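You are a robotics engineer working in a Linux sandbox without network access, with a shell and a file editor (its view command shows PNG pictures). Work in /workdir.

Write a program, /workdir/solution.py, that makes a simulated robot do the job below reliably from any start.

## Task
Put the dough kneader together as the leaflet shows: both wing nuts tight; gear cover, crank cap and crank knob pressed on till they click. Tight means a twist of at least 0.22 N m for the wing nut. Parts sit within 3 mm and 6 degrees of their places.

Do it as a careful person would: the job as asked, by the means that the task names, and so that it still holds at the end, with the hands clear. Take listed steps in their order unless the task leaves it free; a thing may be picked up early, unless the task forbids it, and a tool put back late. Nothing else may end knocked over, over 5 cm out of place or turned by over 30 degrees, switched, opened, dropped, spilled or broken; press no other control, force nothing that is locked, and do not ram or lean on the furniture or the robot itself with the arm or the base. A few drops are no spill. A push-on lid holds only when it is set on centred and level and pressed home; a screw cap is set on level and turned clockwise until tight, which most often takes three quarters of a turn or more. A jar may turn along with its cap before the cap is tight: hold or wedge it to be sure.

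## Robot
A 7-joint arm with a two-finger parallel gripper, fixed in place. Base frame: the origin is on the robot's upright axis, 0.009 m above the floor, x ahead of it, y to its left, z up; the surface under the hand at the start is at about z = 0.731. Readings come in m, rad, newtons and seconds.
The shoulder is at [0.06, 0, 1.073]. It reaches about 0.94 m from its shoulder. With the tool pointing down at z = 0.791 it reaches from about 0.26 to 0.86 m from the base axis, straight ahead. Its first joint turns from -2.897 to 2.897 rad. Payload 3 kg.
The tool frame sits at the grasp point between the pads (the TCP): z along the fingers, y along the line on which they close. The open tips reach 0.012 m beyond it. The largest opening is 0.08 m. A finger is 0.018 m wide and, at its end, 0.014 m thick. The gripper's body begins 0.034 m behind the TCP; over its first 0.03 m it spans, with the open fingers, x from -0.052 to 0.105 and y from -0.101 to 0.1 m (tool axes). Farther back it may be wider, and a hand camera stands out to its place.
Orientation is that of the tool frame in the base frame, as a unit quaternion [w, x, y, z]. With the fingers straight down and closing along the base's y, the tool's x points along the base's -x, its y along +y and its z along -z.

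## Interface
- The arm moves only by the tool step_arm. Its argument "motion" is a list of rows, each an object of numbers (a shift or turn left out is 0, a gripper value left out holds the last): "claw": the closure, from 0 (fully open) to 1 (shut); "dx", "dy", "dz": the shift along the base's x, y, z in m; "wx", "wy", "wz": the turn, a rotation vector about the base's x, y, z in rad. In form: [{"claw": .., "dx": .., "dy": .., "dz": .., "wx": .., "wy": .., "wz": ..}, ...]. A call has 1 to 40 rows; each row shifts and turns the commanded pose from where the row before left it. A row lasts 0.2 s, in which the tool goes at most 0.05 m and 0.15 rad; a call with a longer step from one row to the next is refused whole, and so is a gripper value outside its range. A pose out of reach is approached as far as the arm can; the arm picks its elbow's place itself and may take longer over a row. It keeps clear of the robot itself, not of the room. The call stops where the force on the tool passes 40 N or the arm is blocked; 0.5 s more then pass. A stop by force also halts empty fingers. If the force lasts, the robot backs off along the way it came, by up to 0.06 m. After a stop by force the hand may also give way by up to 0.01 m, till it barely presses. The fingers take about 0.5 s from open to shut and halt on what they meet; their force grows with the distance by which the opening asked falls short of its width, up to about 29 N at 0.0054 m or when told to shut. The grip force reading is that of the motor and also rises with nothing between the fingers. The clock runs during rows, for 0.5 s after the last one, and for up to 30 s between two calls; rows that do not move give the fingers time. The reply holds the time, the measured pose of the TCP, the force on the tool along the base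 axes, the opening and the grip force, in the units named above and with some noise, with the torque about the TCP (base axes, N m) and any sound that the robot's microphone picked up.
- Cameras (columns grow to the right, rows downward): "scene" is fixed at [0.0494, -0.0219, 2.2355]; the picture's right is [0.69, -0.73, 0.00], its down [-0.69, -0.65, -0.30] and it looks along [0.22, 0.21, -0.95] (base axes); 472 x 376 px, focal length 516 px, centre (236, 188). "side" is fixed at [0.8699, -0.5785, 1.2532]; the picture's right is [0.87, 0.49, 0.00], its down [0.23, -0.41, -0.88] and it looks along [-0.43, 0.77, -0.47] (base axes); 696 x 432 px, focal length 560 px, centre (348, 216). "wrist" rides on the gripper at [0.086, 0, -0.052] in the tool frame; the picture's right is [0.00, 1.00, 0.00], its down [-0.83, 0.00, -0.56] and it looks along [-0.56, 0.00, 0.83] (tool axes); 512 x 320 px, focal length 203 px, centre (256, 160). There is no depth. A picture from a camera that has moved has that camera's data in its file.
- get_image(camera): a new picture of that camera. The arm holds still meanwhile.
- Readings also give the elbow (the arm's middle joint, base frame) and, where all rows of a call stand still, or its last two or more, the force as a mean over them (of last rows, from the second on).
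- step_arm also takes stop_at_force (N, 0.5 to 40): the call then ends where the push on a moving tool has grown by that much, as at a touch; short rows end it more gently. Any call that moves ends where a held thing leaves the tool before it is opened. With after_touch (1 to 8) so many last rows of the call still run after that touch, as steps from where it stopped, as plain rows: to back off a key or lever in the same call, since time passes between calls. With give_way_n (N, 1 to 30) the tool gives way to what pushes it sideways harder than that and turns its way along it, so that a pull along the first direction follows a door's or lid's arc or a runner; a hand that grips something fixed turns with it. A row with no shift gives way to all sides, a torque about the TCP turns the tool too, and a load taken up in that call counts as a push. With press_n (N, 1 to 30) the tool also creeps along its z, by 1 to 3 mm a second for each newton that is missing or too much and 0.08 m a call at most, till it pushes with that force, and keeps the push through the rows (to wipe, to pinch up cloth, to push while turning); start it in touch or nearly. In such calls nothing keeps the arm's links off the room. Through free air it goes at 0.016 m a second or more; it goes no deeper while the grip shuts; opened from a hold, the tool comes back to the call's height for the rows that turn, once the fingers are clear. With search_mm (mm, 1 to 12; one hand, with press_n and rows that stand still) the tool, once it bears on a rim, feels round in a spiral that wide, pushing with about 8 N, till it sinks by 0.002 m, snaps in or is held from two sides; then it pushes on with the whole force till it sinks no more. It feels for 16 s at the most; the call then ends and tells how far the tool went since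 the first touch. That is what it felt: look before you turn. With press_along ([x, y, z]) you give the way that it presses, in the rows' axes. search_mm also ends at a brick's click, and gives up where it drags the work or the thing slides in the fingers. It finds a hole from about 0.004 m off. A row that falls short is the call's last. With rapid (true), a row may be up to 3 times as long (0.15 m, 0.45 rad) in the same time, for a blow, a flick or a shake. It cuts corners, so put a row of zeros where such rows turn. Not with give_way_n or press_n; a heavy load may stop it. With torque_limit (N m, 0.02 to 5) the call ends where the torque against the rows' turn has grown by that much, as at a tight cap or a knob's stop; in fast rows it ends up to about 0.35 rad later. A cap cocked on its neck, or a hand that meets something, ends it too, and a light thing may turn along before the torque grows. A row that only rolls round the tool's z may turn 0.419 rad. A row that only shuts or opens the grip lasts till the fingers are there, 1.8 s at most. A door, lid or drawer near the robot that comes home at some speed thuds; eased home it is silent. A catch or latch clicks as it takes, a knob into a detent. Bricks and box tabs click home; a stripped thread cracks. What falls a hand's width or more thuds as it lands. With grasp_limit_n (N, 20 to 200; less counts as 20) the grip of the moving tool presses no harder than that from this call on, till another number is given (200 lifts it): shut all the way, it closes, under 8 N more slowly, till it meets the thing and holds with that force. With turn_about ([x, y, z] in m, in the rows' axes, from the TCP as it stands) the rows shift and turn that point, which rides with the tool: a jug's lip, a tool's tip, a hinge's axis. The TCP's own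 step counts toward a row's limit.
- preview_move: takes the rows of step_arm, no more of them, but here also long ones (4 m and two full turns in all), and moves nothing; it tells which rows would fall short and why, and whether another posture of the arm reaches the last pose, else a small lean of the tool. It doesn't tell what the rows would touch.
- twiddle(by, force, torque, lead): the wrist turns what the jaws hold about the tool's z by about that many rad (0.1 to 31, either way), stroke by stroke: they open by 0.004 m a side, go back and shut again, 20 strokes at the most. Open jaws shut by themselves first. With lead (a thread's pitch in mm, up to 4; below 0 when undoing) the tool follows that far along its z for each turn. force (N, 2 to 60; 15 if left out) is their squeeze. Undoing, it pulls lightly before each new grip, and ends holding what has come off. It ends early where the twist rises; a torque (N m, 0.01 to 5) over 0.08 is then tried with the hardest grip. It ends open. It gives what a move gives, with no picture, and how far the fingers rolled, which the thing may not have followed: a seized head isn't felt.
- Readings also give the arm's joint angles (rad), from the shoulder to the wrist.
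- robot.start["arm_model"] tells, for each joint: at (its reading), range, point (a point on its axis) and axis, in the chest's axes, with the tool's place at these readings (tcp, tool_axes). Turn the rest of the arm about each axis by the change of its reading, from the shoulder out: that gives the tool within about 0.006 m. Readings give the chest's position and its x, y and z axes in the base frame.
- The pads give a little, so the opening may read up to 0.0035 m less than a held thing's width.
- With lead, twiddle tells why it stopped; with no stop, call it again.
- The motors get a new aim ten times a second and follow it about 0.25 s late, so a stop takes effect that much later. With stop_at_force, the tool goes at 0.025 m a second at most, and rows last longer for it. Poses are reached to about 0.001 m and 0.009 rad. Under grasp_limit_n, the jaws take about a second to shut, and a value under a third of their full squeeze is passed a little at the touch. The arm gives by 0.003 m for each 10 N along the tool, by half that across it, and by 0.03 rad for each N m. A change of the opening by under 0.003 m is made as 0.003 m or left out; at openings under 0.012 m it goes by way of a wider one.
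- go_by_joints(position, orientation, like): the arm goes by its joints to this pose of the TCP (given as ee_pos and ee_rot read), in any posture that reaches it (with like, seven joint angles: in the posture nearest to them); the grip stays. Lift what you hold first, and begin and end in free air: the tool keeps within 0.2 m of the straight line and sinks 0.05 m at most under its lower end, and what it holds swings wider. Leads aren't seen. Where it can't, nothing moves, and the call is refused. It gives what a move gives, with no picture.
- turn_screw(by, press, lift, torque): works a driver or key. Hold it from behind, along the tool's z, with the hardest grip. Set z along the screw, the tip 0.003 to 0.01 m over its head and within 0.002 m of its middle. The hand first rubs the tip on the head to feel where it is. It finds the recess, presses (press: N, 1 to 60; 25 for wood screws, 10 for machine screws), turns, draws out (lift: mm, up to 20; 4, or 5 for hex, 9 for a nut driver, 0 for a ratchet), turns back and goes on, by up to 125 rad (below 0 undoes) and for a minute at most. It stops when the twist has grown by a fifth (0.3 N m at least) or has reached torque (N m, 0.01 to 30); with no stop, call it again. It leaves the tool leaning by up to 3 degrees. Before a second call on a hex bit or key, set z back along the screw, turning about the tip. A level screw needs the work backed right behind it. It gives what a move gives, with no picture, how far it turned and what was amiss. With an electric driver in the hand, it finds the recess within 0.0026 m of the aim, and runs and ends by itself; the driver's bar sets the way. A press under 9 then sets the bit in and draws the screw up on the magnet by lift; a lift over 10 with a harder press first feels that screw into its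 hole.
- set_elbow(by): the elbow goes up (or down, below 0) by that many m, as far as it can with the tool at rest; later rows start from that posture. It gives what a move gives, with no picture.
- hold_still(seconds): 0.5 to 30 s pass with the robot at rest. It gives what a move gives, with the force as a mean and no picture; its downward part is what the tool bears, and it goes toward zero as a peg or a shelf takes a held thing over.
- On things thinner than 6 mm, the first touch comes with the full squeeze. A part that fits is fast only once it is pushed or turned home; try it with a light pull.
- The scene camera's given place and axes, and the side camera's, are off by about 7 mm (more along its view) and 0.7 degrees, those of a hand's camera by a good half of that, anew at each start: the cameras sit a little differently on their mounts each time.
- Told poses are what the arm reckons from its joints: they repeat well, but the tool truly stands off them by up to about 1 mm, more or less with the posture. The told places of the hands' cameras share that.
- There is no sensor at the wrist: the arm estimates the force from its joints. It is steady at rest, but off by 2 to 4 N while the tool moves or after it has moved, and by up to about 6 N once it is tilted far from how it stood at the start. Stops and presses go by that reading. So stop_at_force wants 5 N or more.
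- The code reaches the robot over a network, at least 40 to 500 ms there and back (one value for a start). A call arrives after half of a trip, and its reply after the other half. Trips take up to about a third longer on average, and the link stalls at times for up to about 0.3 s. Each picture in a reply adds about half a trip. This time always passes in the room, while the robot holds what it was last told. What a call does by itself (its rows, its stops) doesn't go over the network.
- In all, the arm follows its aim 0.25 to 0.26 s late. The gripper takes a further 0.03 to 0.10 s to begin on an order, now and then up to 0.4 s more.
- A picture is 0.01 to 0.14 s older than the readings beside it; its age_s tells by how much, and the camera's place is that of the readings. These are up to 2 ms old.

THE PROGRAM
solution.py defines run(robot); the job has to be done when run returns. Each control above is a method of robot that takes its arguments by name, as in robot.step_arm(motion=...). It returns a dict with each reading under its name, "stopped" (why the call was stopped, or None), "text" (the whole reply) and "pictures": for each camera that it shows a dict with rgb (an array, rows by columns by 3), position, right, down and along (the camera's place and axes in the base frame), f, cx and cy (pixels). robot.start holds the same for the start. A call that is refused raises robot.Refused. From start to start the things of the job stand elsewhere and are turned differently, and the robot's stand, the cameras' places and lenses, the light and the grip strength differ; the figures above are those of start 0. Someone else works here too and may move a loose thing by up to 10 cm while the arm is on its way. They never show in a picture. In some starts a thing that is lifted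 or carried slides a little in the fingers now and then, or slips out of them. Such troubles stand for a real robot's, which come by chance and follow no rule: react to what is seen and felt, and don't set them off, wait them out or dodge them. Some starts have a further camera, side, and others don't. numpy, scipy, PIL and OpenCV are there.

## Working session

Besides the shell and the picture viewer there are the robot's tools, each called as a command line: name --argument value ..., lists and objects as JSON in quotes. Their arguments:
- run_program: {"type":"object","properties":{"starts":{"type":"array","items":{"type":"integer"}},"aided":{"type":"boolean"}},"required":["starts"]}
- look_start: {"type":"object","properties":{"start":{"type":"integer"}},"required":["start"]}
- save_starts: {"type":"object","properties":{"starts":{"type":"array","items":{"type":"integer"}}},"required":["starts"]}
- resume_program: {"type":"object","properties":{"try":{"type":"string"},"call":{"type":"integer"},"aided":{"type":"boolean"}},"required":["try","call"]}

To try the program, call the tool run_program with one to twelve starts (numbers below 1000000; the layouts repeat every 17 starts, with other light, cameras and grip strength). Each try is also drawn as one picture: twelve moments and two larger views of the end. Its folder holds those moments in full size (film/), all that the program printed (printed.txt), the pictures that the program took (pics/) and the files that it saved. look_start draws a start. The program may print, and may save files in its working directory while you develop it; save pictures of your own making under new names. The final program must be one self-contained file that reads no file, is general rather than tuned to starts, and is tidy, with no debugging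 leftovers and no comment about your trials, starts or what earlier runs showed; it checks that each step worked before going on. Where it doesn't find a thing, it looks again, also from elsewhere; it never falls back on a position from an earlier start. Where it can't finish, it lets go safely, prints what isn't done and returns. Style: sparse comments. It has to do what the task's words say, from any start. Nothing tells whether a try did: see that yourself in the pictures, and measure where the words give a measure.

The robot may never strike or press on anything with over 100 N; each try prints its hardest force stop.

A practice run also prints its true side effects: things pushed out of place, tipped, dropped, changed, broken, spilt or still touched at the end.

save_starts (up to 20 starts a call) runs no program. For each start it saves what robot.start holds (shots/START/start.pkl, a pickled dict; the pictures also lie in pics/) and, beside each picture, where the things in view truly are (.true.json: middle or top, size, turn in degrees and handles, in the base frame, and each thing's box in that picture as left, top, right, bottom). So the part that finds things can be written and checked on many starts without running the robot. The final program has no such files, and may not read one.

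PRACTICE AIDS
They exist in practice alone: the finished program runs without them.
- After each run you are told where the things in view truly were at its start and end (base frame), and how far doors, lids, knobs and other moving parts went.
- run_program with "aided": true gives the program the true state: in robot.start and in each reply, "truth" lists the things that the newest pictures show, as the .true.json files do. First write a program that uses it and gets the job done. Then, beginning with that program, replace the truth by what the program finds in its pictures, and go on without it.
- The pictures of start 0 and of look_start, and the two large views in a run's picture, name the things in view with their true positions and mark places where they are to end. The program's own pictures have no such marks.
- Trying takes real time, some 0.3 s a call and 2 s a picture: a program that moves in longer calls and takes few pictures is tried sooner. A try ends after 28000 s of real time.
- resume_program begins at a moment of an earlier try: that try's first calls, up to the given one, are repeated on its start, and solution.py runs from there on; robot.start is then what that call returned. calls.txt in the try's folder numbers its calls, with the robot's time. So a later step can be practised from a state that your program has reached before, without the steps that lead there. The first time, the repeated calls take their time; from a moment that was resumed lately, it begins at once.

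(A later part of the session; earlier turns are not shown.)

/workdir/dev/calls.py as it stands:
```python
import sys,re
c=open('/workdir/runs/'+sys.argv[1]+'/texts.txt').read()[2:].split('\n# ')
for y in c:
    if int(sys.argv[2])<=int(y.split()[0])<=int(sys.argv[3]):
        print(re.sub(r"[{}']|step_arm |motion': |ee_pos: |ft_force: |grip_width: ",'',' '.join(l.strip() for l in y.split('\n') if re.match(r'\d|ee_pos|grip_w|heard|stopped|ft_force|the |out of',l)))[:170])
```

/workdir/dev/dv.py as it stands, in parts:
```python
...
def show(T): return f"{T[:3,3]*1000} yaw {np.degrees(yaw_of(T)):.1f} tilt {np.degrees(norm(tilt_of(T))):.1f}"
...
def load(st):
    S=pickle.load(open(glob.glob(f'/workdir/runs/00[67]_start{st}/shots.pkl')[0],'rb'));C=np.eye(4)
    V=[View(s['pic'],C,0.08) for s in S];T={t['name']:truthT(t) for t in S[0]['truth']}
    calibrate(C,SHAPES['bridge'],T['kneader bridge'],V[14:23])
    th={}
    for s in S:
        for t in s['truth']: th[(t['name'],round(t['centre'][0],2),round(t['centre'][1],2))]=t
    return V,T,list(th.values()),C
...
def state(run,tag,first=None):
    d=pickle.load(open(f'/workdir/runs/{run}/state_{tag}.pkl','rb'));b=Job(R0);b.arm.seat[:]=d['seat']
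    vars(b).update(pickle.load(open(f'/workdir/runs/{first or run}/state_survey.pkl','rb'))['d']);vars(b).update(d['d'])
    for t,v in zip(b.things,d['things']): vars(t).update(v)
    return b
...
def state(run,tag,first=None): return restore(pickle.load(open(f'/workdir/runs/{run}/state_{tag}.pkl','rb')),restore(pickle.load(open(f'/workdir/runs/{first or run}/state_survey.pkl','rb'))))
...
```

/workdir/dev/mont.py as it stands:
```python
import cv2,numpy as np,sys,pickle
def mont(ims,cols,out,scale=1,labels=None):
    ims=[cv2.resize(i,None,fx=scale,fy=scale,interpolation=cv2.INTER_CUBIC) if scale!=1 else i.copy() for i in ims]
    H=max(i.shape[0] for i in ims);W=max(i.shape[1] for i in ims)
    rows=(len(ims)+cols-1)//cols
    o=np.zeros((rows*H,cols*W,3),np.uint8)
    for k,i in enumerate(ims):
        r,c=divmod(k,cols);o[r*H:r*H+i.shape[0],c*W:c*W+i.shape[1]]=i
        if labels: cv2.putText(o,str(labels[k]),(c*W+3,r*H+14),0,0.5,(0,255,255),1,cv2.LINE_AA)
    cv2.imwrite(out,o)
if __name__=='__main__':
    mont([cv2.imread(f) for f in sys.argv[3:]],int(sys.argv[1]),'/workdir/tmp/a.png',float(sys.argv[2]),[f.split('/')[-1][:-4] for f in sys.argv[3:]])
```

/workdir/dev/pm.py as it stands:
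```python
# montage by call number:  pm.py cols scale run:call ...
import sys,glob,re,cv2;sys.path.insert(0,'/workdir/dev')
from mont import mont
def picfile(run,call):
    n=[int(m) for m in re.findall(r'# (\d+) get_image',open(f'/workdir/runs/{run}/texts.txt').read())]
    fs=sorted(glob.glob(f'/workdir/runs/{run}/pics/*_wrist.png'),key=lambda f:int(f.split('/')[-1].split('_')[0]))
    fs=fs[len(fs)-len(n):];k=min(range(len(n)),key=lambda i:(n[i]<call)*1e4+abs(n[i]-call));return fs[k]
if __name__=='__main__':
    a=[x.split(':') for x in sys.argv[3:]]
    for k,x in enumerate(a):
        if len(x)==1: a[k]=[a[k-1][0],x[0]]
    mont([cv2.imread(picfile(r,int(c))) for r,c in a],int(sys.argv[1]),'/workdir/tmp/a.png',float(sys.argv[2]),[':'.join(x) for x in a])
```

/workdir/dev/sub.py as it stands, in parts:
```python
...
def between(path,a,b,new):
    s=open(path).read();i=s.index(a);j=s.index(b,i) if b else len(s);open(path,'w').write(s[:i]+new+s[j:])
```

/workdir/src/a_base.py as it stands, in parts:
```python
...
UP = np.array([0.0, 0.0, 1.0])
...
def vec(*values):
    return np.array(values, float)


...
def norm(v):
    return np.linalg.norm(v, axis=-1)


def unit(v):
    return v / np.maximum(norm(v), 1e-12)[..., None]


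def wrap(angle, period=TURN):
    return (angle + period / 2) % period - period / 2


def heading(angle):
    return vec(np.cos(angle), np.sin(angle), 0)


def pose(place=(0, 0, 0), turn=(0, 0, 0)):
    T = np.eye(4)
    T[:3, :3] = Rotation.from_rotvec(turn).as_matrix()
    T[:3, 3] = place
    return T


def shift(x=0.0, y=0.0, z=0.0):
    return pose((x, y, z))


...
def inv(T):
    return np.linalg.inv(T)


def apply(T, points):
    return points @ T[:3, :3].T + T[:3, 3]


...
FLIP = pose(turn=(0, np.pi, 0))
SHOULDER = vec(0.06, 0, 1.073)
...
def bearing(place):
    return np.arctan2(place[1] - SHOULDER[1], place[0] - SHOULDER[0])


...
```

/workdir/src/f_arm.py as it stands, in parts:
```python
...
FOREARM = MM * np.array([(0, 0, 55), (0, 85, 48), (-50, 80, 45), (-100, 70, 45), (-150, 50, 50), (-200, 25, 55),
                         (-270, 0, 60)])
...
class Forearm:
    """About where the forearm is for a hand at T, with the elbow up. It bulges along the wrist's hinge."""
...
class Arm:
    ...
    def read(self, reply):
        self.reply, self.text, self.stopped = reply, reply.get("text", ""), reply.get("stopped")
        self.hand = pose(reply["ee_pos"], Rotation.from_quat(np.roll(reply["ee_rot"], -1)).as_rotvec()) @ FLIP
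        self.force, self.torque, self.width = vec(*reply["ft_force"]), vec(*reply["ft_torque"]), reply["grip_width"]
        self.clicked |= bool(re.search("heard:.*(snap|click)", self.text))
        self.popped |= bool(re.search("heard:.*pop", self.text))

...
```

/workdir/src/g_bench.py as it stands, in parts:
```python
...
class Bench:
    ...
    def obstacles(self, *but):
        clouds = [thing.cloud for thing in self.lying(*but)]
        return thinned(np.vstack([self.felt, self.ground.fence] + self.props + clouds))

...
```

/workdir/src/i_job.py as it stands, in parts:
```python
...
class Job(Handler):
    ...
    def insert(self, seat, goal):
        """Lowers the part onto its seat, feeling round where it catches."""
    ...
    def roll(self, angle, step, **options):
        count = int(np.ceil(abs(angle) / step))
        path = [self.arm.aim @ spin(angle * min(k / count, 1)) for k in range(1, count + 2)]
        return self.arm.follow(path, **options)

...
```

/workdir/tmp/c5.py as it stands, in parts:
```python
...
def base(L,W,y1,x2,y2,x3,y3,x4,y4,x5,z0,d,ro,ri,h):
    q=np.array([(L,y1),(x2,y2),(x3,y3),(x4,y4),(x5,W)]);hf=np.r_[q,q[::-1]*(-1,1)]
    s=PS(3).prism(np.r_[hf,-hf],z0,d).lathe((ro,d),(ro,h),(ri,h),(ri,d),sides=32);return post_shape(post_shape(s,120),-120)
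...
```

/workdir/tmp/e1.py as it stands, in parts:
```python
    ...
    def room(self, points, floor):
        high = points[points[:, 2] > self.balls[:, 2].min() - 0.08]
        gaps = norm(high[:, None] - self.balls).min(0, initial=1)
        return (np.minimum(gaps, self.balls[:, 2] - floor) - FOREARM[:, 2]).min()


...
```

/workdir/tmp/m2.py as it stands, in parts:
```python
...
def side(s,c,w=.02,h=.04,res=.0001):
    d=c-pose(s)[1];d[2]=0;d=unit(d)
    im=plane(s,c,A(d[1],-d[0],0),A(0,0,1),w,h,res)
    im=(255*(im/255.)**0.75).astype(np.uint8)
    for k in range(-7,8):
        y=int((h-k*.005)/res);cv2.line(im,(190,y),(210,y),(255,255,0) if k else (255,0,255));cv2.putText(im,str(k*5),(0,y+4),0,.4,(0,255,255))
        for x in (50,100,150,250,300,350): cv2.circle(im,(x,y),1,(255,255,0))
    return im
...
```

View /workdir/tmp/a.png

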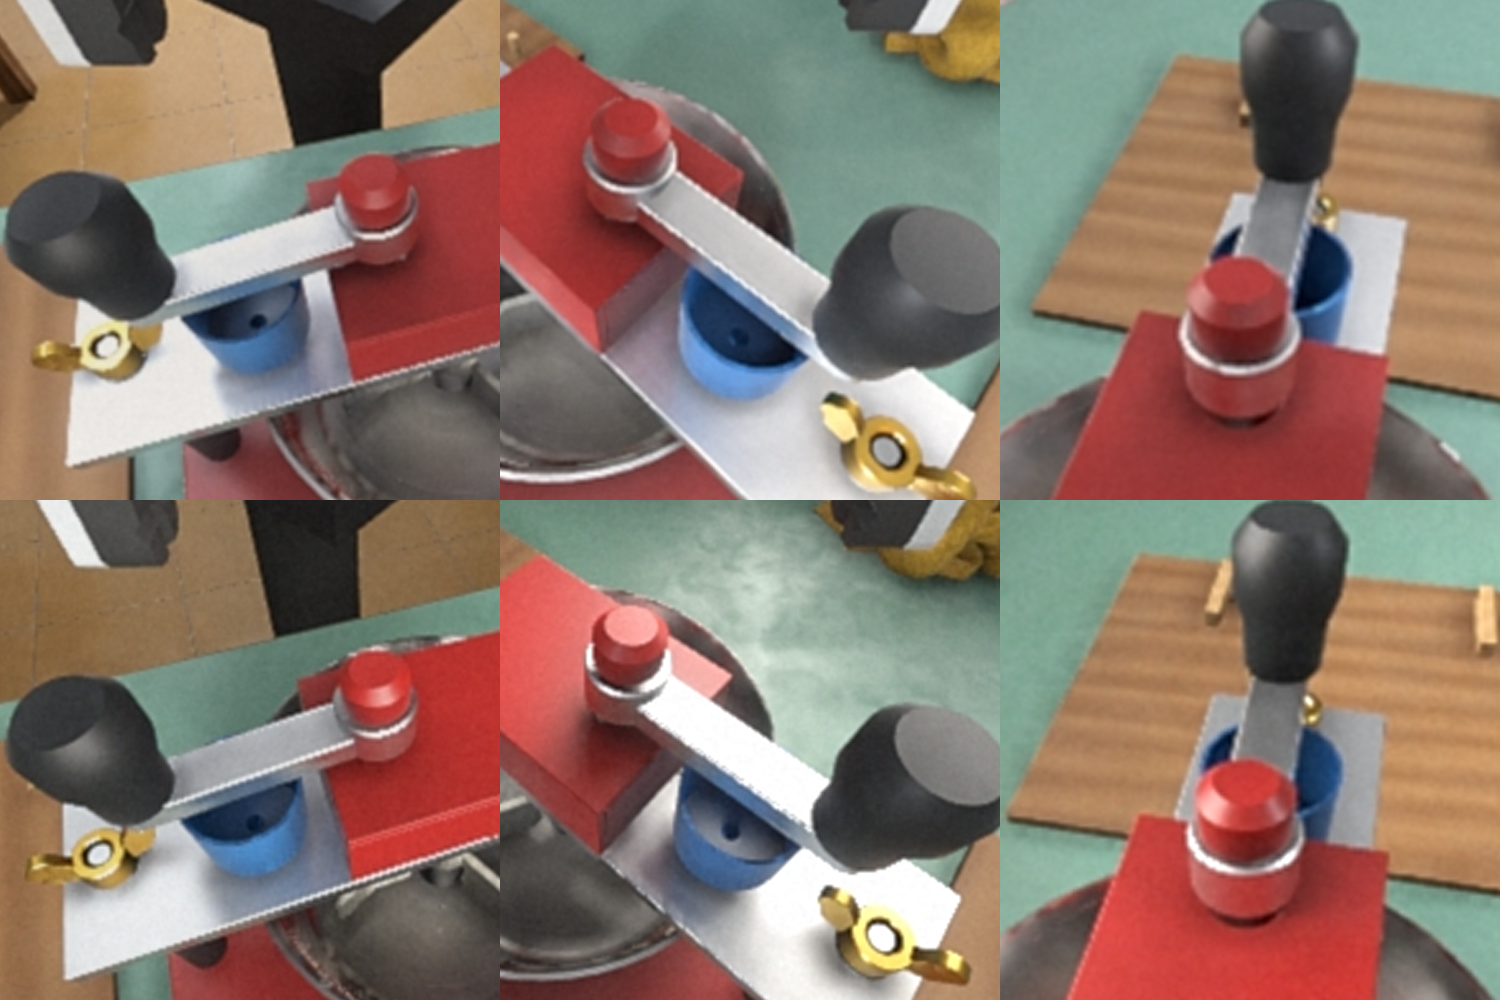

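```bash
cd /workdir && awk '/STEP 18 /,0' runs/029_start42/log.txt | cut -c1-330 | head -30; python3 dev/calls.py 029_start42 990 1002 | cut -c1-330; grep -A14 -E '^# (996|998|999) ' runs/029_start42/texts.txt | grep -E '^#|joint angles|elbow|leant|ee_'
```

```text
STEP 18 cap None
  review base [-0.51  0.03  0.41] yaw -0.1 tilt [0. 0.] 0.90
  review bridge [  0.35  -1.71 124.51] yaw 1.0 tilt [0.8 0.4]
  review crank [ 33.39  -1.38 171.32] yaw 2.7 tilt [-1.6  6.4] 0.98
  closeup cap [ 0.51 -0.59  0.5 ] yaw -10.4 tilt [ 0. -0.] 1.00
  grasp cap 2.3 [  0.   0. -14.] yaw -42.6 tilt [ 0. -0.] cost 0.0 roll 0.48 lean 0 w 18 True
  in place cap [-0.29 -0.13 -0.08] yaw -0.0 tilt [ 0. -0.] 1.17
  blocked [ 4.32 -4.17  6.98] yaw -0.5 tilt [-0.5 -1.3] the forearm leant on something, up to 46 N | hardest press of base, trunk or arm so far: 45 N | stopped in row 3: the arm was blocked (forearm on something outside); the commanded pose is now the measured one
TROUBLE something is in the way of the fingers the forearm leant on something, up to 7 N | hardest press of base, trunk or arm so far: 45 N
  review base [ 0.2  -0.47  0.52] yaw 0.2 tilt [0. 0.] 0.91
  review bridge [  0.28  -1.53 124.51] yaw 0.8 tilt [0.8 0.4]
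  review crank [ 33.39  -1.68 171.68] yaw 3.6 tilt [-0.5  6.8] 1.01
  closeup cap [ 0.35 -0.34 -0.14] yaw -10.0 tilt [ 0. -0.] 0.99
  grasp cap 3.9 [ -0.   0. -14.] yaw -106.8 tilt [0. 0.] cost 0.0 roll 1.42 lean 0 w 18 True
  in place cap [-0.87  0.06 -0.08] yaw -0.0 tilt [ 0. -0.] 1.09
  closed 10.0 0.0166 [ 2.1  0.8 -0.5] [0.48 0.12 0.08] yaw 0.0 tilt [0.  0.2]
   track [ 0.15  0.42 -0.47] yaw -0.0 tilt [ 0.1 -0. ] [0.73 0.74 0.73 0.38 0.74 0.74] 0.0166
   track [ 0.12  0.49 -0.41] yaw 0.0 tilt [0.  0.7] [0.66 0.67 0.64 0.44 0.66 0.66] 0.0166
  in place bridge [-0.23 -0.78 -0.03] yaw -0.4 tilt [0. 0.] 1.11
   track [ 0.11  0.53 -0.42] yaw -0.0 tilt [0.  0.9] [0.68 0.69 0.66 0.52 0.66 0.67] 0.0166
  settled [0.16 0.1  9.65] yaw 0.0 tilt [-0.1  0.2] [0. 0. 0.]
  lower 0 [0.71 0.34 1.95] yaw 0.1 tilt [-0.1 -0.2] [1.2 0.5 1.3] hardest press of base, trunk or arm so f
   track [ 0.12  0.53 -0.39] yaw -0.0 tilt [0.1 0.7] [0.71 0.72 0.7  0.57 0.7  0.7 ] 0.0166
  press 12 [1.35 0.52 1.38] yaw 0.2 tilt [ 0.2 -0.5] [-0.7  0.2 11. ] hardest press of base, trunk or arm so far: 45 N
   SOUND 1033 heard: snap
  press 18 [1.41 0.98 0.38] yaw 0.2 tilt [ 0.1 -0.3] [-4.1 -2.5 18.3] heard: snap | hardest press of base, trunk or arm so far: 45 N
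  review base [0.01 0.18 0.27] yaw -0.1 tilt [0. 0.] 0.90
  review bridge [  0.29  -1.33 124.51] yaw 0.8 tilt [0.8 0.4]
  review cap [ 33.75  -0.07 184.23] yaw 92.6 tilt [0.9 5.7] 0.75
  PLACED cap [0.19 1.64 0.69] 5.729951971611576 0.745030321623846
990 get_image camera: wrist
991 14, rapid: True [0.5635, 0.2239, 0.8408] [0.9, 0.6, 0.9] 0.0796
992 get_image camera: wrist
993 18, rapid: True [0.5632, 0.2239, 0.8003] [1.9, 1.2, 0.2] 0.0796
994 get_image camera: wrist
995 set_elbow by: 0.3 [0.5637, 0.2239, 0.8008] [1.5, 1.1, 0.7] 0.0796 out of reach, approached as far as the arm can: row 1
996 21, rapid: True [0.5633, 0.2235, 0.7781] [1.3, 1.6, 0.5] 0.0318
997 get_image camera: wrist
998 9, stop_at_force: 12 [0.5681, 0.2237, 0.7597] [0.7, 0.7, -0.4] 0.0318 the forearm leant on something, up to 30 N
999 5, stop_at_force: 12 [0.5698, 0.2242, 0.7603] [0.6, 1.4, -1.0] 0.0318 the forearm leant on something, up to 46 N stopped in row 3: the arm was blocked (forearm on som
1000 3 [0.5624, 0.2226, 0.7767] [1.9, 0.2, -0.2] 0.0318 the forearm leant on something, up to 7 N
1001 19, rapid: True [0.399, 0.3805, 0.9637] [2.4, 1.6, 1.5] 0.0796
1002 get_image camera: wrist
# 996 step_arm {'motion': 21, 'rapid': True} 
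ee_pos: [0.5633, 0.2235, 0.7781]
ee_rot: [0.0, -0.434, 0.901, 0.0]
joint angles: [0.763, 0.565, -0.311, 2.178, 0.386, 0.45, -0.749]
elbow: [0.2479, 0.145, 1.2981]
# 997 get_image {'camera': 'wrist'} 
# 998 step_arm {'motion': 9, 'stop_at_force': 12} 
ee_pos: [0.5681, 0.2237, 0.7597]
ee_rot: [0.006, -0.432, 0.902, 0.001]
joint angles: [0.733, 0.618, -0.278, 2.152, 0.412, 0.41, -0.766]
elbow: [0.2591, 0.149, 1.2851]
the forearm leant on something, up to 30 N
# 999 step_arm {'motion': 5, 'stop_at_force': 12} 
ee_pos: [0.5698, 0.2242, 0.7603]
ee_rot: [0.012, -0.429, 0.903, 0.001]
joint angles: [0.728, 0.616, -0.272, 2.154, 0.415, 0.396, -0.766]
elbow: [0.259, 0.1481, 1.2849]
the forearm leant on something, up to 46 N
```

```bash
cd /workdir && awk '/state survey/,/STEP 0 /' runs/029_start47/log.txt | grep -v track | cut -c1-260 | head -40; python3 dev/calls.py 029_start47 64 72 | cut -c1-330; grep -A14 -E '^# (68|69) ' runs/029_start47/texts.txt | grep -E '^#|joint angles|elbow|leant|ee_'
```

```text
== state survey call 49 pic 22 t 51.6 cpu 53 MB 263 07:07:57
None
  grasp cover 300.0 None False
  closeup cover [ 0.2  -0.2   0.22] yaw 0.0 tilt [ 0. -0.] 1.02
  grasp cover 300.0 None False
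  grasp cover 300.0 None False
  drag [  2.05 -11.25  50.63] yaw 91.7 tilt [41.9  3.1] [-22.37 -33.16   0.  ] 209.1 roll 0.25 0.05817157660222515
  grasp cover 300.0 None False
  closeup cover [-2.69  6.13  4.43] yaw 11.1 tilt [7.4 1.8] 1.05
  rescan cover [340.22 154.26   7.26] yaw -2.3 tilt [-0.2 -0.1] 1.05 [1.05 1.05 0.28 0.27 0.61 0.25 0.36]
  grasp cover 13.8 [-11.69   0.   -31.91] yaw -180.0 tilt [  0. -15.] cost 13.4 roll 1.97 lean 19 w 58 True
  grasp cover 98.0 [ 20.81  -0.   -18.29] yaw -180.0 tilt [  0. -35.] cost 12.7 roll 2.04 lean 37 w 58 False
   tight [-8.53 -2.42 11.94] yaw -0.0 tilt [0. 0.]
  in place cover [ 0.02 -0.16 -0.05] yaw 0.2 tilt [0. 0.] 1.25
  blocked [-2.71 -1.87  5.75] yaw 0.3 tilt [0.4 0.5] the forearm leant on something, up to 6 N | stopped in row 15: the force on the tool changed by as much as was asked; the commanded pose now lies on the row's line, as far along as the tool got
TROUBLE something is in the way of the fingers 
  grasp cover 13.8 [-11.69   0.   -31.91] yaw -180.0 tilt [  0. -15.] cost 13.4 roll 1.97 lean 19 w 58 True
  closeup cover [ 0.78  6.06 -6.85] yaw 1.1 tilt [0. 0.] 0.47
  rescan cover [362.27 164.    37.47] yaw -176.0 tilt [165.3   4.6] 0.80 [0.47 1.05 0.35 0.17 0.8  0.23 0.33]
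  grasp cover 300.0 None False
  grasp cover 300.0 None False
  drag [ 10.6  -10.04 -20.88] yaw -93.6 tilt [130.5 -10.5] [-22.37 -33.16   0.  ] 169.3 roll 0.52 0.10069287874577533
  grasp cover 54.8 [ 40.17  -0.   -13.12] yaw 0.0 tilt [   0.  -158.6] cost 15.1 roll -1.10 lean 22 w 58 False
  closeup cover [-1.27  4.72 -0.22] yaw -10.1 tilt [-10.3  -4.3] 0.34
  rescan cover [319.01 133.21   7.47] yaw 13.0 tilt [ 0. -0.] 1.08 [0.34 1.08 0.32 0.2  0.54 0.22 0.35]
  grasp cover 3.2 [ 14.76  -0.   -30.29] yaw -0.0 tilt [0. 8.] cost 4.6 roll -0.94 lean 8 w 58 True
  grasp blade -2.6 [  0.   0. -49.] yaw 15.0 tilt [0. 0.] cost 0.0 roll 0.36 lean 11 w 22 True
  grasp crank -1.7 [  0.    0.  -14.5] yaw -180.0 tilt [0. 0.] cost 0.0 roll 0.54 lean 0 w 22 True
  grasp gear -0.1 [  0.   -0.  -21.5] yaw -75.0 tilt [0. 0.] cost 0.0 roll 0.74 lean 0 w 22 True
  grasp knob -1.6 [ -0.  -0. -27.] yaw -124.5 tilt [ 0. -0.] cost 0.0 roll 1.22 lean 0 w 26 True
  grasp bush -2.3 [ -0.  -0. -21.] yaw -63.4 tilt [0. 0.] cost 0.0 roll 1.06 lean 11 w 26 True
  grasp cap -2.4 [  0.   0. -14.] yaw -93.3 tilt [ 0. -0.] cost 0.0 roll 1.11 lean 0 w 18 True
  grasp nut 16.7 [  0.   0. -20.] yaw 71.1 tilt [ 0. -0.] cost 5.0 roll -0.87 lean 0 w 36 False
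  closeup nut [-0.14  0.01  0.47] yaw -0.3 tilt [ 0. -0.] 1.08
  grasp nut 16.8 [  0.   0. -20.] yaw 71.1 tilt [ 0. -0.] cost 5.0 roll -0.88 lean 0 w 36 False
  grasp nut 11.5 [ -0.   0. -20.] yaw -90.0 tilt [0. 0.] cost 1.0 roll 1.94 lean 0 w 36 False
  in place nut [-0.09 -0.07 -0.07] yaw 0.1 tilt [0. 0.] 1.19
  closed 10.0 0.0348 [-2.4  0.  -0.8] [0.59 0.16 0.45] yaw 0.0 tilt [-0.1 -0.3]
  spot [-500. -116.    0.] yaw 93.5 tilt [0. 0.] 2.0 hand lean 2
  grasp nut -2.2 [  0.   0. -14.] yaw 0.0 tilt [0. 0.] cost 0.0 roll -0.71 lean 0 w 16 True
64 11, rapid: True [0.7468, 0.4073, 0.8154] [-0.4, 0.7, -1.1] 0.0799
65 get_image camera: wrist
66 19, rapid: True [0.7619, 0.4508, 0.8249] [1.1, -1.0, 0.2] 0.0721
67 5, stop_at_force: 12 [0.762, 0.4509, 0.8102] [1.1, -1.0, 1.2] 0.0721
68 get_image camera: wrist
69 16, stop_at_force: 12 [0.7909, 0.4431, 0.7761] [0.1, 1.6, 1.6] 0.0721 the forearm leant on something, up to 6 N stopped in row 15: the force on the tool changed by as 
70 5 [0.7637, 0.4506, 0.8119] [0.3, 1.4, -0.1] 0.0721
71 11, rapid: True [0.7467, 0.4108, 0.8148] [-0.5, 0.9, -0.7] 0.0799
72 get_image camera: wrist
# 68 get_image {'camera': 'wrist'} 
# 69 step_arm {'motion': 16, 'stop_at_force': 12} 
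ee_pos: [0.7909, 0.4431, 0.7761]
ee_rot: [0.006, 0.912, -0.261, 0.317]
joint angles: [0.649, 1.381, -0.098, 0.721, -0.635, 0.744, -1.524]
elbow: [0.3241, 0.1911, 1.052]
the forearm leant on something, up to 6 N
```

```bash
cd /workdir && ls dev tmp | head -150 | tr '\n' ' '; grep -l arm_model dev/* tmp/*.py 2>/dev/null; cat > tmp/fa.py <<'E'
exec(open('/workdir/dev/dv.py').read())
M=pickle.load(open(sorted(glob.glob('/workdir/shots/*/start.pkl'))[0],'rb'))['arm_model']
print(M)
E
python3 tmp/fa.py
```

```text
dev: ba.py calls.py dv.py harness.py lg.sh lib0.py meas.py mont.py param.py pm.py stat.py stops.py sub.py sum.sh  tmp: a.png arm0.py b.png c1.py c2.py c3.py c4.py c5.py d1.py e1.py e2.py e20.py e3.py e4.py e5.py e6.py e7.py f1.py f2.py found0.pkl found1.pkl found10.pkl found11.pkl found12.pkl found13.pkl found15.pkl found16.pkl found2.pkl found3.pkl found4.pkl found5.pkl found6.pkl found7.pkl found8.pkl found9.pkl full.py g1.py g2.py g3.py g4.py g5.py g6.py g7.py g8.py hand.py k1.py k2.py k3.py kin.pkl l1 l2 m2.py m3.py o1.py o1.txt o2.py o2.txt o3.py o4.py p1.py r1.py r2.py r3.py r4.py r5.py res.py sab.py sab1.py sag.py scene_0.png scene_9.png side_0.png side_12.png side_6.png stock0.pkl stock1.pkl stock11.pkl stock12.pkl stock13.pkl stock15.pkl stock2.pkl stock3.pkl stock5.pkl stock6.pkl stock7.pkl stock8.pkl tab.py tickets tri.py v1.py v2.py v3.py tmp/e3.py
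tmp/hand.py
tmp/k1.py
{'at': [0.52761, -0.21572, 0.00593, 2.36702, 0.00175, 0.99047, 0.53233], 'range': [[-2.86234, 2.86234], [-1.72788, 1.72788], [-2.86234, 2.86234], [0.10472, 3.03687], [-2.86234, 2.86234], [-0.57596, 3.12414], [-3.64774, 2.07694]], 'point': [[0.06, 0.0, 0.0], [0.06, 0.0, 0.0], [0.0015, -0.0341, 0.3087], [0.0709, 0.0069, 0.3263], [0.3865, 0.1931, 0.1848], [0.3865, 0.1931, 0.1848], [0.4623, 0.2378, 0.0778]], 'axis': [[0.0, 0.0, 1.0], [-0.5035, 0.864, 0.0], [-0.185, -0.1078, 0.9768], [-0.5085, 0.8611, -0.0013], [0.7204, 0.4246, -0.5484], [-0.5077, 0.8615, 0.0002], [-0.0001, 0.0001, -1.0]], 'slides': [False, False, False, False, False, False, False], 'tcp': [0.4623, 0.2378, -0.0222], 'tool_axes': [[-1.0, -0.0002, 0.0001], [-0.0002, 1.0, 0.0001], [-0.0001, 0.0001, -1.0]]}
```

```bash
cd /workdir && cat > tmp/fa.py <<'E'
exec(open('/workdir/dev/dv.py').read())
M=pickle.load(open(sorted(glob.glob('/workdir/shots/*/start.pkl'))[0],'rb'))['arm_model']
def fk(q):
    T=shift(z=1.0732);out=[]
    for a,p,ax,x in zip(M['at'],M['point'],M['axis'],q):
        out.append((apply(T,vec(*p)),T[:3,:3]@ax));T=T@pose(p)@pose(turn=vec(*ax)*(x-a))@pose(-vec(*p))
    return out,apply(T,vec(*M['tcp']))
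def H(p,q): return pose(p,Rotation.from_quat(np.roll(q,-1)).as_rotvec())@FLIP
if __name__=='__main__':
  for run,tag,q,p,r in (('029_start42',17,[0.733, 0.618, -0.278, 2.152, 0.412, 0.41, -0.766],[0.5681, 0.2237, 0.7597],[0.006, -0.432, 0.902, 0.001]),('029_start47','survey',[0.649, 1.381, -0.098, 0.721, -0.635, 0.744, -1.524],[0.7909, 0.4431, 0.7761],[0.006, 0.912, -0.261, 0.317])):
    b=state(run,tag);J,t=fk(q);T=H(p,r);F=Forearm(T);P=b.obstacles();B=inv(b.base.T)
    print(run,t-p,'room',F.room(P,0)*1000,'base',show(b.base.T),'hand',apply(B,T[:3,3])*1000)
    print(' wrist true',apply(B,J[5][0])*1000,'model',apply(B,F.balls[0])*1000,'elbow',apply(B,J[3][0])*1000)
    ahead,hinge=J[4][1],J[5][1];print(' ahead',B[:3,:3]@ahead,'hinge',B[:3,:3]@hinge,'model',B[:3,:3]@unit(F.balls[0]-F.balls[-1]),B[:3,:3]@unit(F.balls[1]-F.balls[0]))
    F.balls=J[5][0]+FOREARM[:,:2]@(ahead,hinge);print(' true room',F.room(P,0)*1000)
    L=(P-J[5][0])@np.c_[ahead,hinge,np.cross(ahead,hinge)];d=np.min([norm(P-c)-r for c,r in zip(F.balls,FOREARM[:,2])],0)
    for k in np.argsort(d)[[0,30,100]]: print('  ',apply(B,P[k])*1000,L[k]*1000,d[k]*1000)
E
python3 tmp/fa.py; ls runs/029_start42/film
```

```text
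029_start42 [-0. -0. -0.] room 20.567705170462844 base [375.75 402.91 729.32] yaw -41.5 tilt 0.0 hand [262.8   -6.93  30.38]
 wrist true [204.05 -75.29 235.83] model [224.88 -89.06 236.31] elbow [  80.87 -267.5   555.48]
 ahead [ 0.27  0.31 -0.91] hinge [-0.75  0.66  0.  ] model [ 0.16  0.34 -0.93] [-0.91  0.42  0.  ]
 true room -2.779374871539564
   [108.77  -3.88 207.58] [ 22.47 118.57 -20.31] -2.779374871539564
   [107.23  11.14 203.67] [ 30.27 129.63 -12.56] 7.378253888179226
   [ 93.07  -8.3  188.93] [ 33.96 127.34 -40.43] 19.686995108694415
029_start47 [-0. -0. -0.] room 1.636258741012593 base [417.95 505.71 735.54] yaw -33.5 tilt 0.0 hand [345.56 153.62  40.56]
 wrist true [236.94  31.13 194.35] model [236.87  31.7  195.21] elbow [  96.   -314.51  316.7 ]
 ahead [ 0.35  0.79 -0.5 ] hinge [-0.81 -0.02 -0.59] model [ 0.32  0.8  -0.5 ] [-0.81 -0.03 -0.59]
 true room -0.10836832606931496
   [123.    0.  142.6] [-38.01 123.2    2.21] -0.10836832606931496
   [124.     0.   110.83] [-21.68 141.03 -18.41] 14.835355747018998
   [192.19 -15.64  44.8 ] [  22.76  124.87 -102.19] 64.03505327048484
00_0s.png
01_35s.png
02_118s.png
03_175s.png
04_336s.png
05_476s.png
06_727s.png
07_1003s.png
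08_1235s.png
09_1444s.png
10_1779s.png
11_2059s.png
```

```bash
cd /workdir && cat dev/sub.py && cat > tmp/ed.py <<'E'
import sys;sys.path.insert(0,'/workdir/dev')
from sub import *
between('src/f_arm.py','class Forearm:','    def room(self, points, floor):','''class Forearm:
    """About where the forearm is for a hand at T and an elbow on that side. It bulges along the wrist's hinge."""

    def __init__(self, T, elbow=SHOULDER + UP):
        flange, down = apply(T, UP * 0.207), -T[:3, 2]
        left, ahead = heading(bearing(flange) + np.pi / 2), unit(flange - SHOULDER)
        for _ in range(4):
            hinge = np.cross(ahead, down)
            self.bend = hinge @ left
            hinge = unit(hinge + left * max(0.1 - self.bend, 0))
            crook = unit(np.cross(down, hinge))
            wrist = flange - 0.088 * crook
            span, out = norm(wrist - SHOULDER), unit(wrist - SHOULDER)
            spread = 0.21 + np.arccos(np.clip((0.393 ** 2 + span ** 2 - 0.327 ** 2) / (2 * 0.393 * span), -1, 1))
            ahead = out * np.cos(spread) - unit(elbow - SHOULDER - out * ((elbow - SHOULDER) @ out)) * np.sin(spread)
        self.roll = 0.785 + wrap(-np.arctan2(crook @ T[:3, 1], crook @ T[:3, 0]) - 0.785)
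        self.balls = wrist + FOREARM[:, :2] @ (ahead, hinge)

''')
E
python3 tmp/ed.py; sed -n '/^class Forearm/,/^def at_level/p' src/f_arm.py; sed -i "s/^    print(' wrist true'/    print(' with elbow',Forearm(T,J[3][0]).room(P,0)*1000,norm(Forearm(T,J[3][0]).balls-(J[5][0]+FOREARM[:,:2]@(J[4][1],J[5][1])))*1000)\n&/" tmp/fa.py; python3 tmp/fa.py | grep -E 'room|with'
```

```text
def sub(p,*pairs):
    s=open(p).read()
    for a,b in pairs:
        assert s.count(a)==1,(p,a,s.count(a))
        s=s.replace(a,b)
    open(p,'w').write(s)
def between(path,a,b,new):
    s=open(path).read();i=s.index(a);j=s.index(b,i) if b else len(s);open(path,'w').write(s[:i]+new+s[j:])
class Forearm:
    """About where the forearm is for a hand at T and an elbow on that side. It bulges along the wrist's hinge."""

    def __init__(self, T, elbow=SHOULDER + UP):
        flange, down = apply(T, UP * 0.207), -T[:3, 2]
        left, ahead = heading(bearing(flange) + np.pi / 2), unit(flange - SHOULDER)
        for _ in range(4):
            hinge = np.cross(ahead, down)
            self.bend = hinge @ left
            hinge = unit(hinge + left * max(0.1 - self.bend, 0))
            crook = unit(np.cross(down, hinge))
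            wrist = flange - 0.088 * crook
            span, out = norm(wrist - SHOULDER), unit(wrist - SHOULDER)
            spread = 0.21 + np.arccos(np.clip((0.393 ** 2 + span ** 2 - 0.327 ** 2) / (2 * 0.393 * span), -1, 1))
            ahead = out * np.cos(spread) - unit(elbow - SHOULDER - out * ((elbow - SHOULDER) @ out)) * np.sin(spread)
        self.roll = 0.785 + wrap(-np.arctan2(crook @ T[:3, 1], crook @ T[:3, 0]) - 0.785)
        self.balls = wrist + FOREARM[:, :2] @ (ahead, hinge)

    def room(self, points, floor):
        high = points[points[:, 2] > self.balls[:, 2].min() - 0.08]
        gaps = norm(high[:, None] - self.balls).min(0, initial=1)
        return (np.minimum(gaps, self.balls[:, 2] - floor) - FOREARM[:, 2]).min()


def at_level(T, z):
029_start42 [-0. -0. -0.] room 20.546362067315833 base [375.75 402.91 729.32] yaw -41.5 tilt 0.0 hand [262.8   -6.93  30.38]
 with elbow -3.9837413391605527 [3.76 5.21 4.65 3.94 2.94 1.93 1.23]
 true room -2.779374871539564
029_start47 [-0. -0. -0.] room 4.426719886566864 base [417.95 505.71 735.54] yaw -33.5 tilt 0.0 hand [345.56 153.62  40.56]
 with elbow 3.144912538702291 [3.41 4.26 3.69 3.   2.04 1.02 0.63]
 true room -0.10836832606931496
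```

```bash
cd /workdir && cat > tmp/fb.py <<'E'
__name__='x';exec(open('/workdir/tmp/fa.py').read())
D=[]
for f in glob.glob('/workdir/runs/029_*/texts.txt'):
    for m in re.finditer(r'ee_pos: (\[.*?\])\nee_rot: (\[.*?\])\n(?:.*\n){3,6}?joint angles: (\[.*?\])\nelbow: (\[.*?\])',open(f).read()):
        p,r,q,e=map(eval,m.groups())
        if p[2]<0.83: D.append((H(p,r),fk(q)[0],vec(*e)))
D=D[::3];print(len(D))
src=open('/workdir/src/f_arm.py').read();src=src[src.index('class Forearm'):src.index('def at_level')]
for n,damp in ((3,0),(4,0),(3,.3),(4,.3),(3,.5),(4,.5),(8,.5)):
    s=src.replace('range(4)',f'range({n})').replace('ahead = out * np.cos(spread) - unit(elbow - SHOULDER - out * ((elbow - SHOULDER) @ out)) * np.sin(spread)',f'ahead = unit({damp}*ahead*(_>0)+out * np.cos(spread) - unit(elbow - SHOULDER - out * ((elbow - SHOULDER) @ out)) * np.sin(spread))')
    for s in (s,s.replace('*(_>0)','')):
        exec(s)
        for use in (1,0):
            E=[norm((Forearm(T,e) if use else Forearm(T)).balls[1]-(J[5][0]+FOREARM[1,:2]@(J[4][1],J[5][1])))*1000 for T,J,e in D]
            print(n,damp,use,np.percentile(E,(50,90,99,100)),end=' | ')
    print()
E
python3 tmp/fb.py
```

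```text
544
3 0 1 [ 2.59 11.76 63.9  82.14] | 3 0 0 [11.61 32.99 64.42 79.53] | 3 0 1 [ 2.59 11.76 63.9  82.14] | 3 0 0 [11.61 32.99 64.42 79.53] | 
4 0 1 [ 1.3   8.58 67.26 74.28] | 4 0 0 [11.86 33.28 67.34 79.52] | 4 0 1 [ 1.3   8.58 67.26 74.28] | 4 0 0 [11.86 33.28 67.34 79.52] | 
3 0.3 1 [ 0.95  4.96 41.78 61.32] | 3 0.3 0 [11.88 33.12 67.34 79.52] | 3 0.3 1 [ 0.67  1.21  4.44 27.48] | 3 0.3 0 [11.68 33.12 67.35 79.54] | 
4 0.3 1 [ 0.74  1.92 29.39 36.14] | 4 0.3 0 [11.81 33.22 67.34 79.52] | 4 0.3 1 [ 0.66  1.18 16.21 30.98] | 4 0.3 0 [11.79 33.22 67.34 79.53] | 
3 0.5 1 [ 0.92  2.78 31.7  51.64] | 3 0.5 0 [11.88 33.24 67.34 79.51] | 3 0.5 1 [ 0.95  2.19  3.65 14.29] | 3 0.5 0 [11.29 32.78 63.89 79.57] | 
4 0.5 1 [ 0.68  1.37 13.71 19.56] | 4 0.5 0 [11.84 33.22 67.34 79.52] | 4 0.5 1 [ 0.65  1.12  9.74 41.48] | 4 0.5 0 [11.69 33.13 67.34 79.54] | 
8 0.5 1 [ 0.65  1.15  7.8  22.59] | 8 0.5 0 [11.8  33.22 67.34 79.53] | 8 0.5 1 [ 0.65  1.14 10.39 32.12] | 8 0.5 0 [11.8  33.22 67.34 79.53] | 
```

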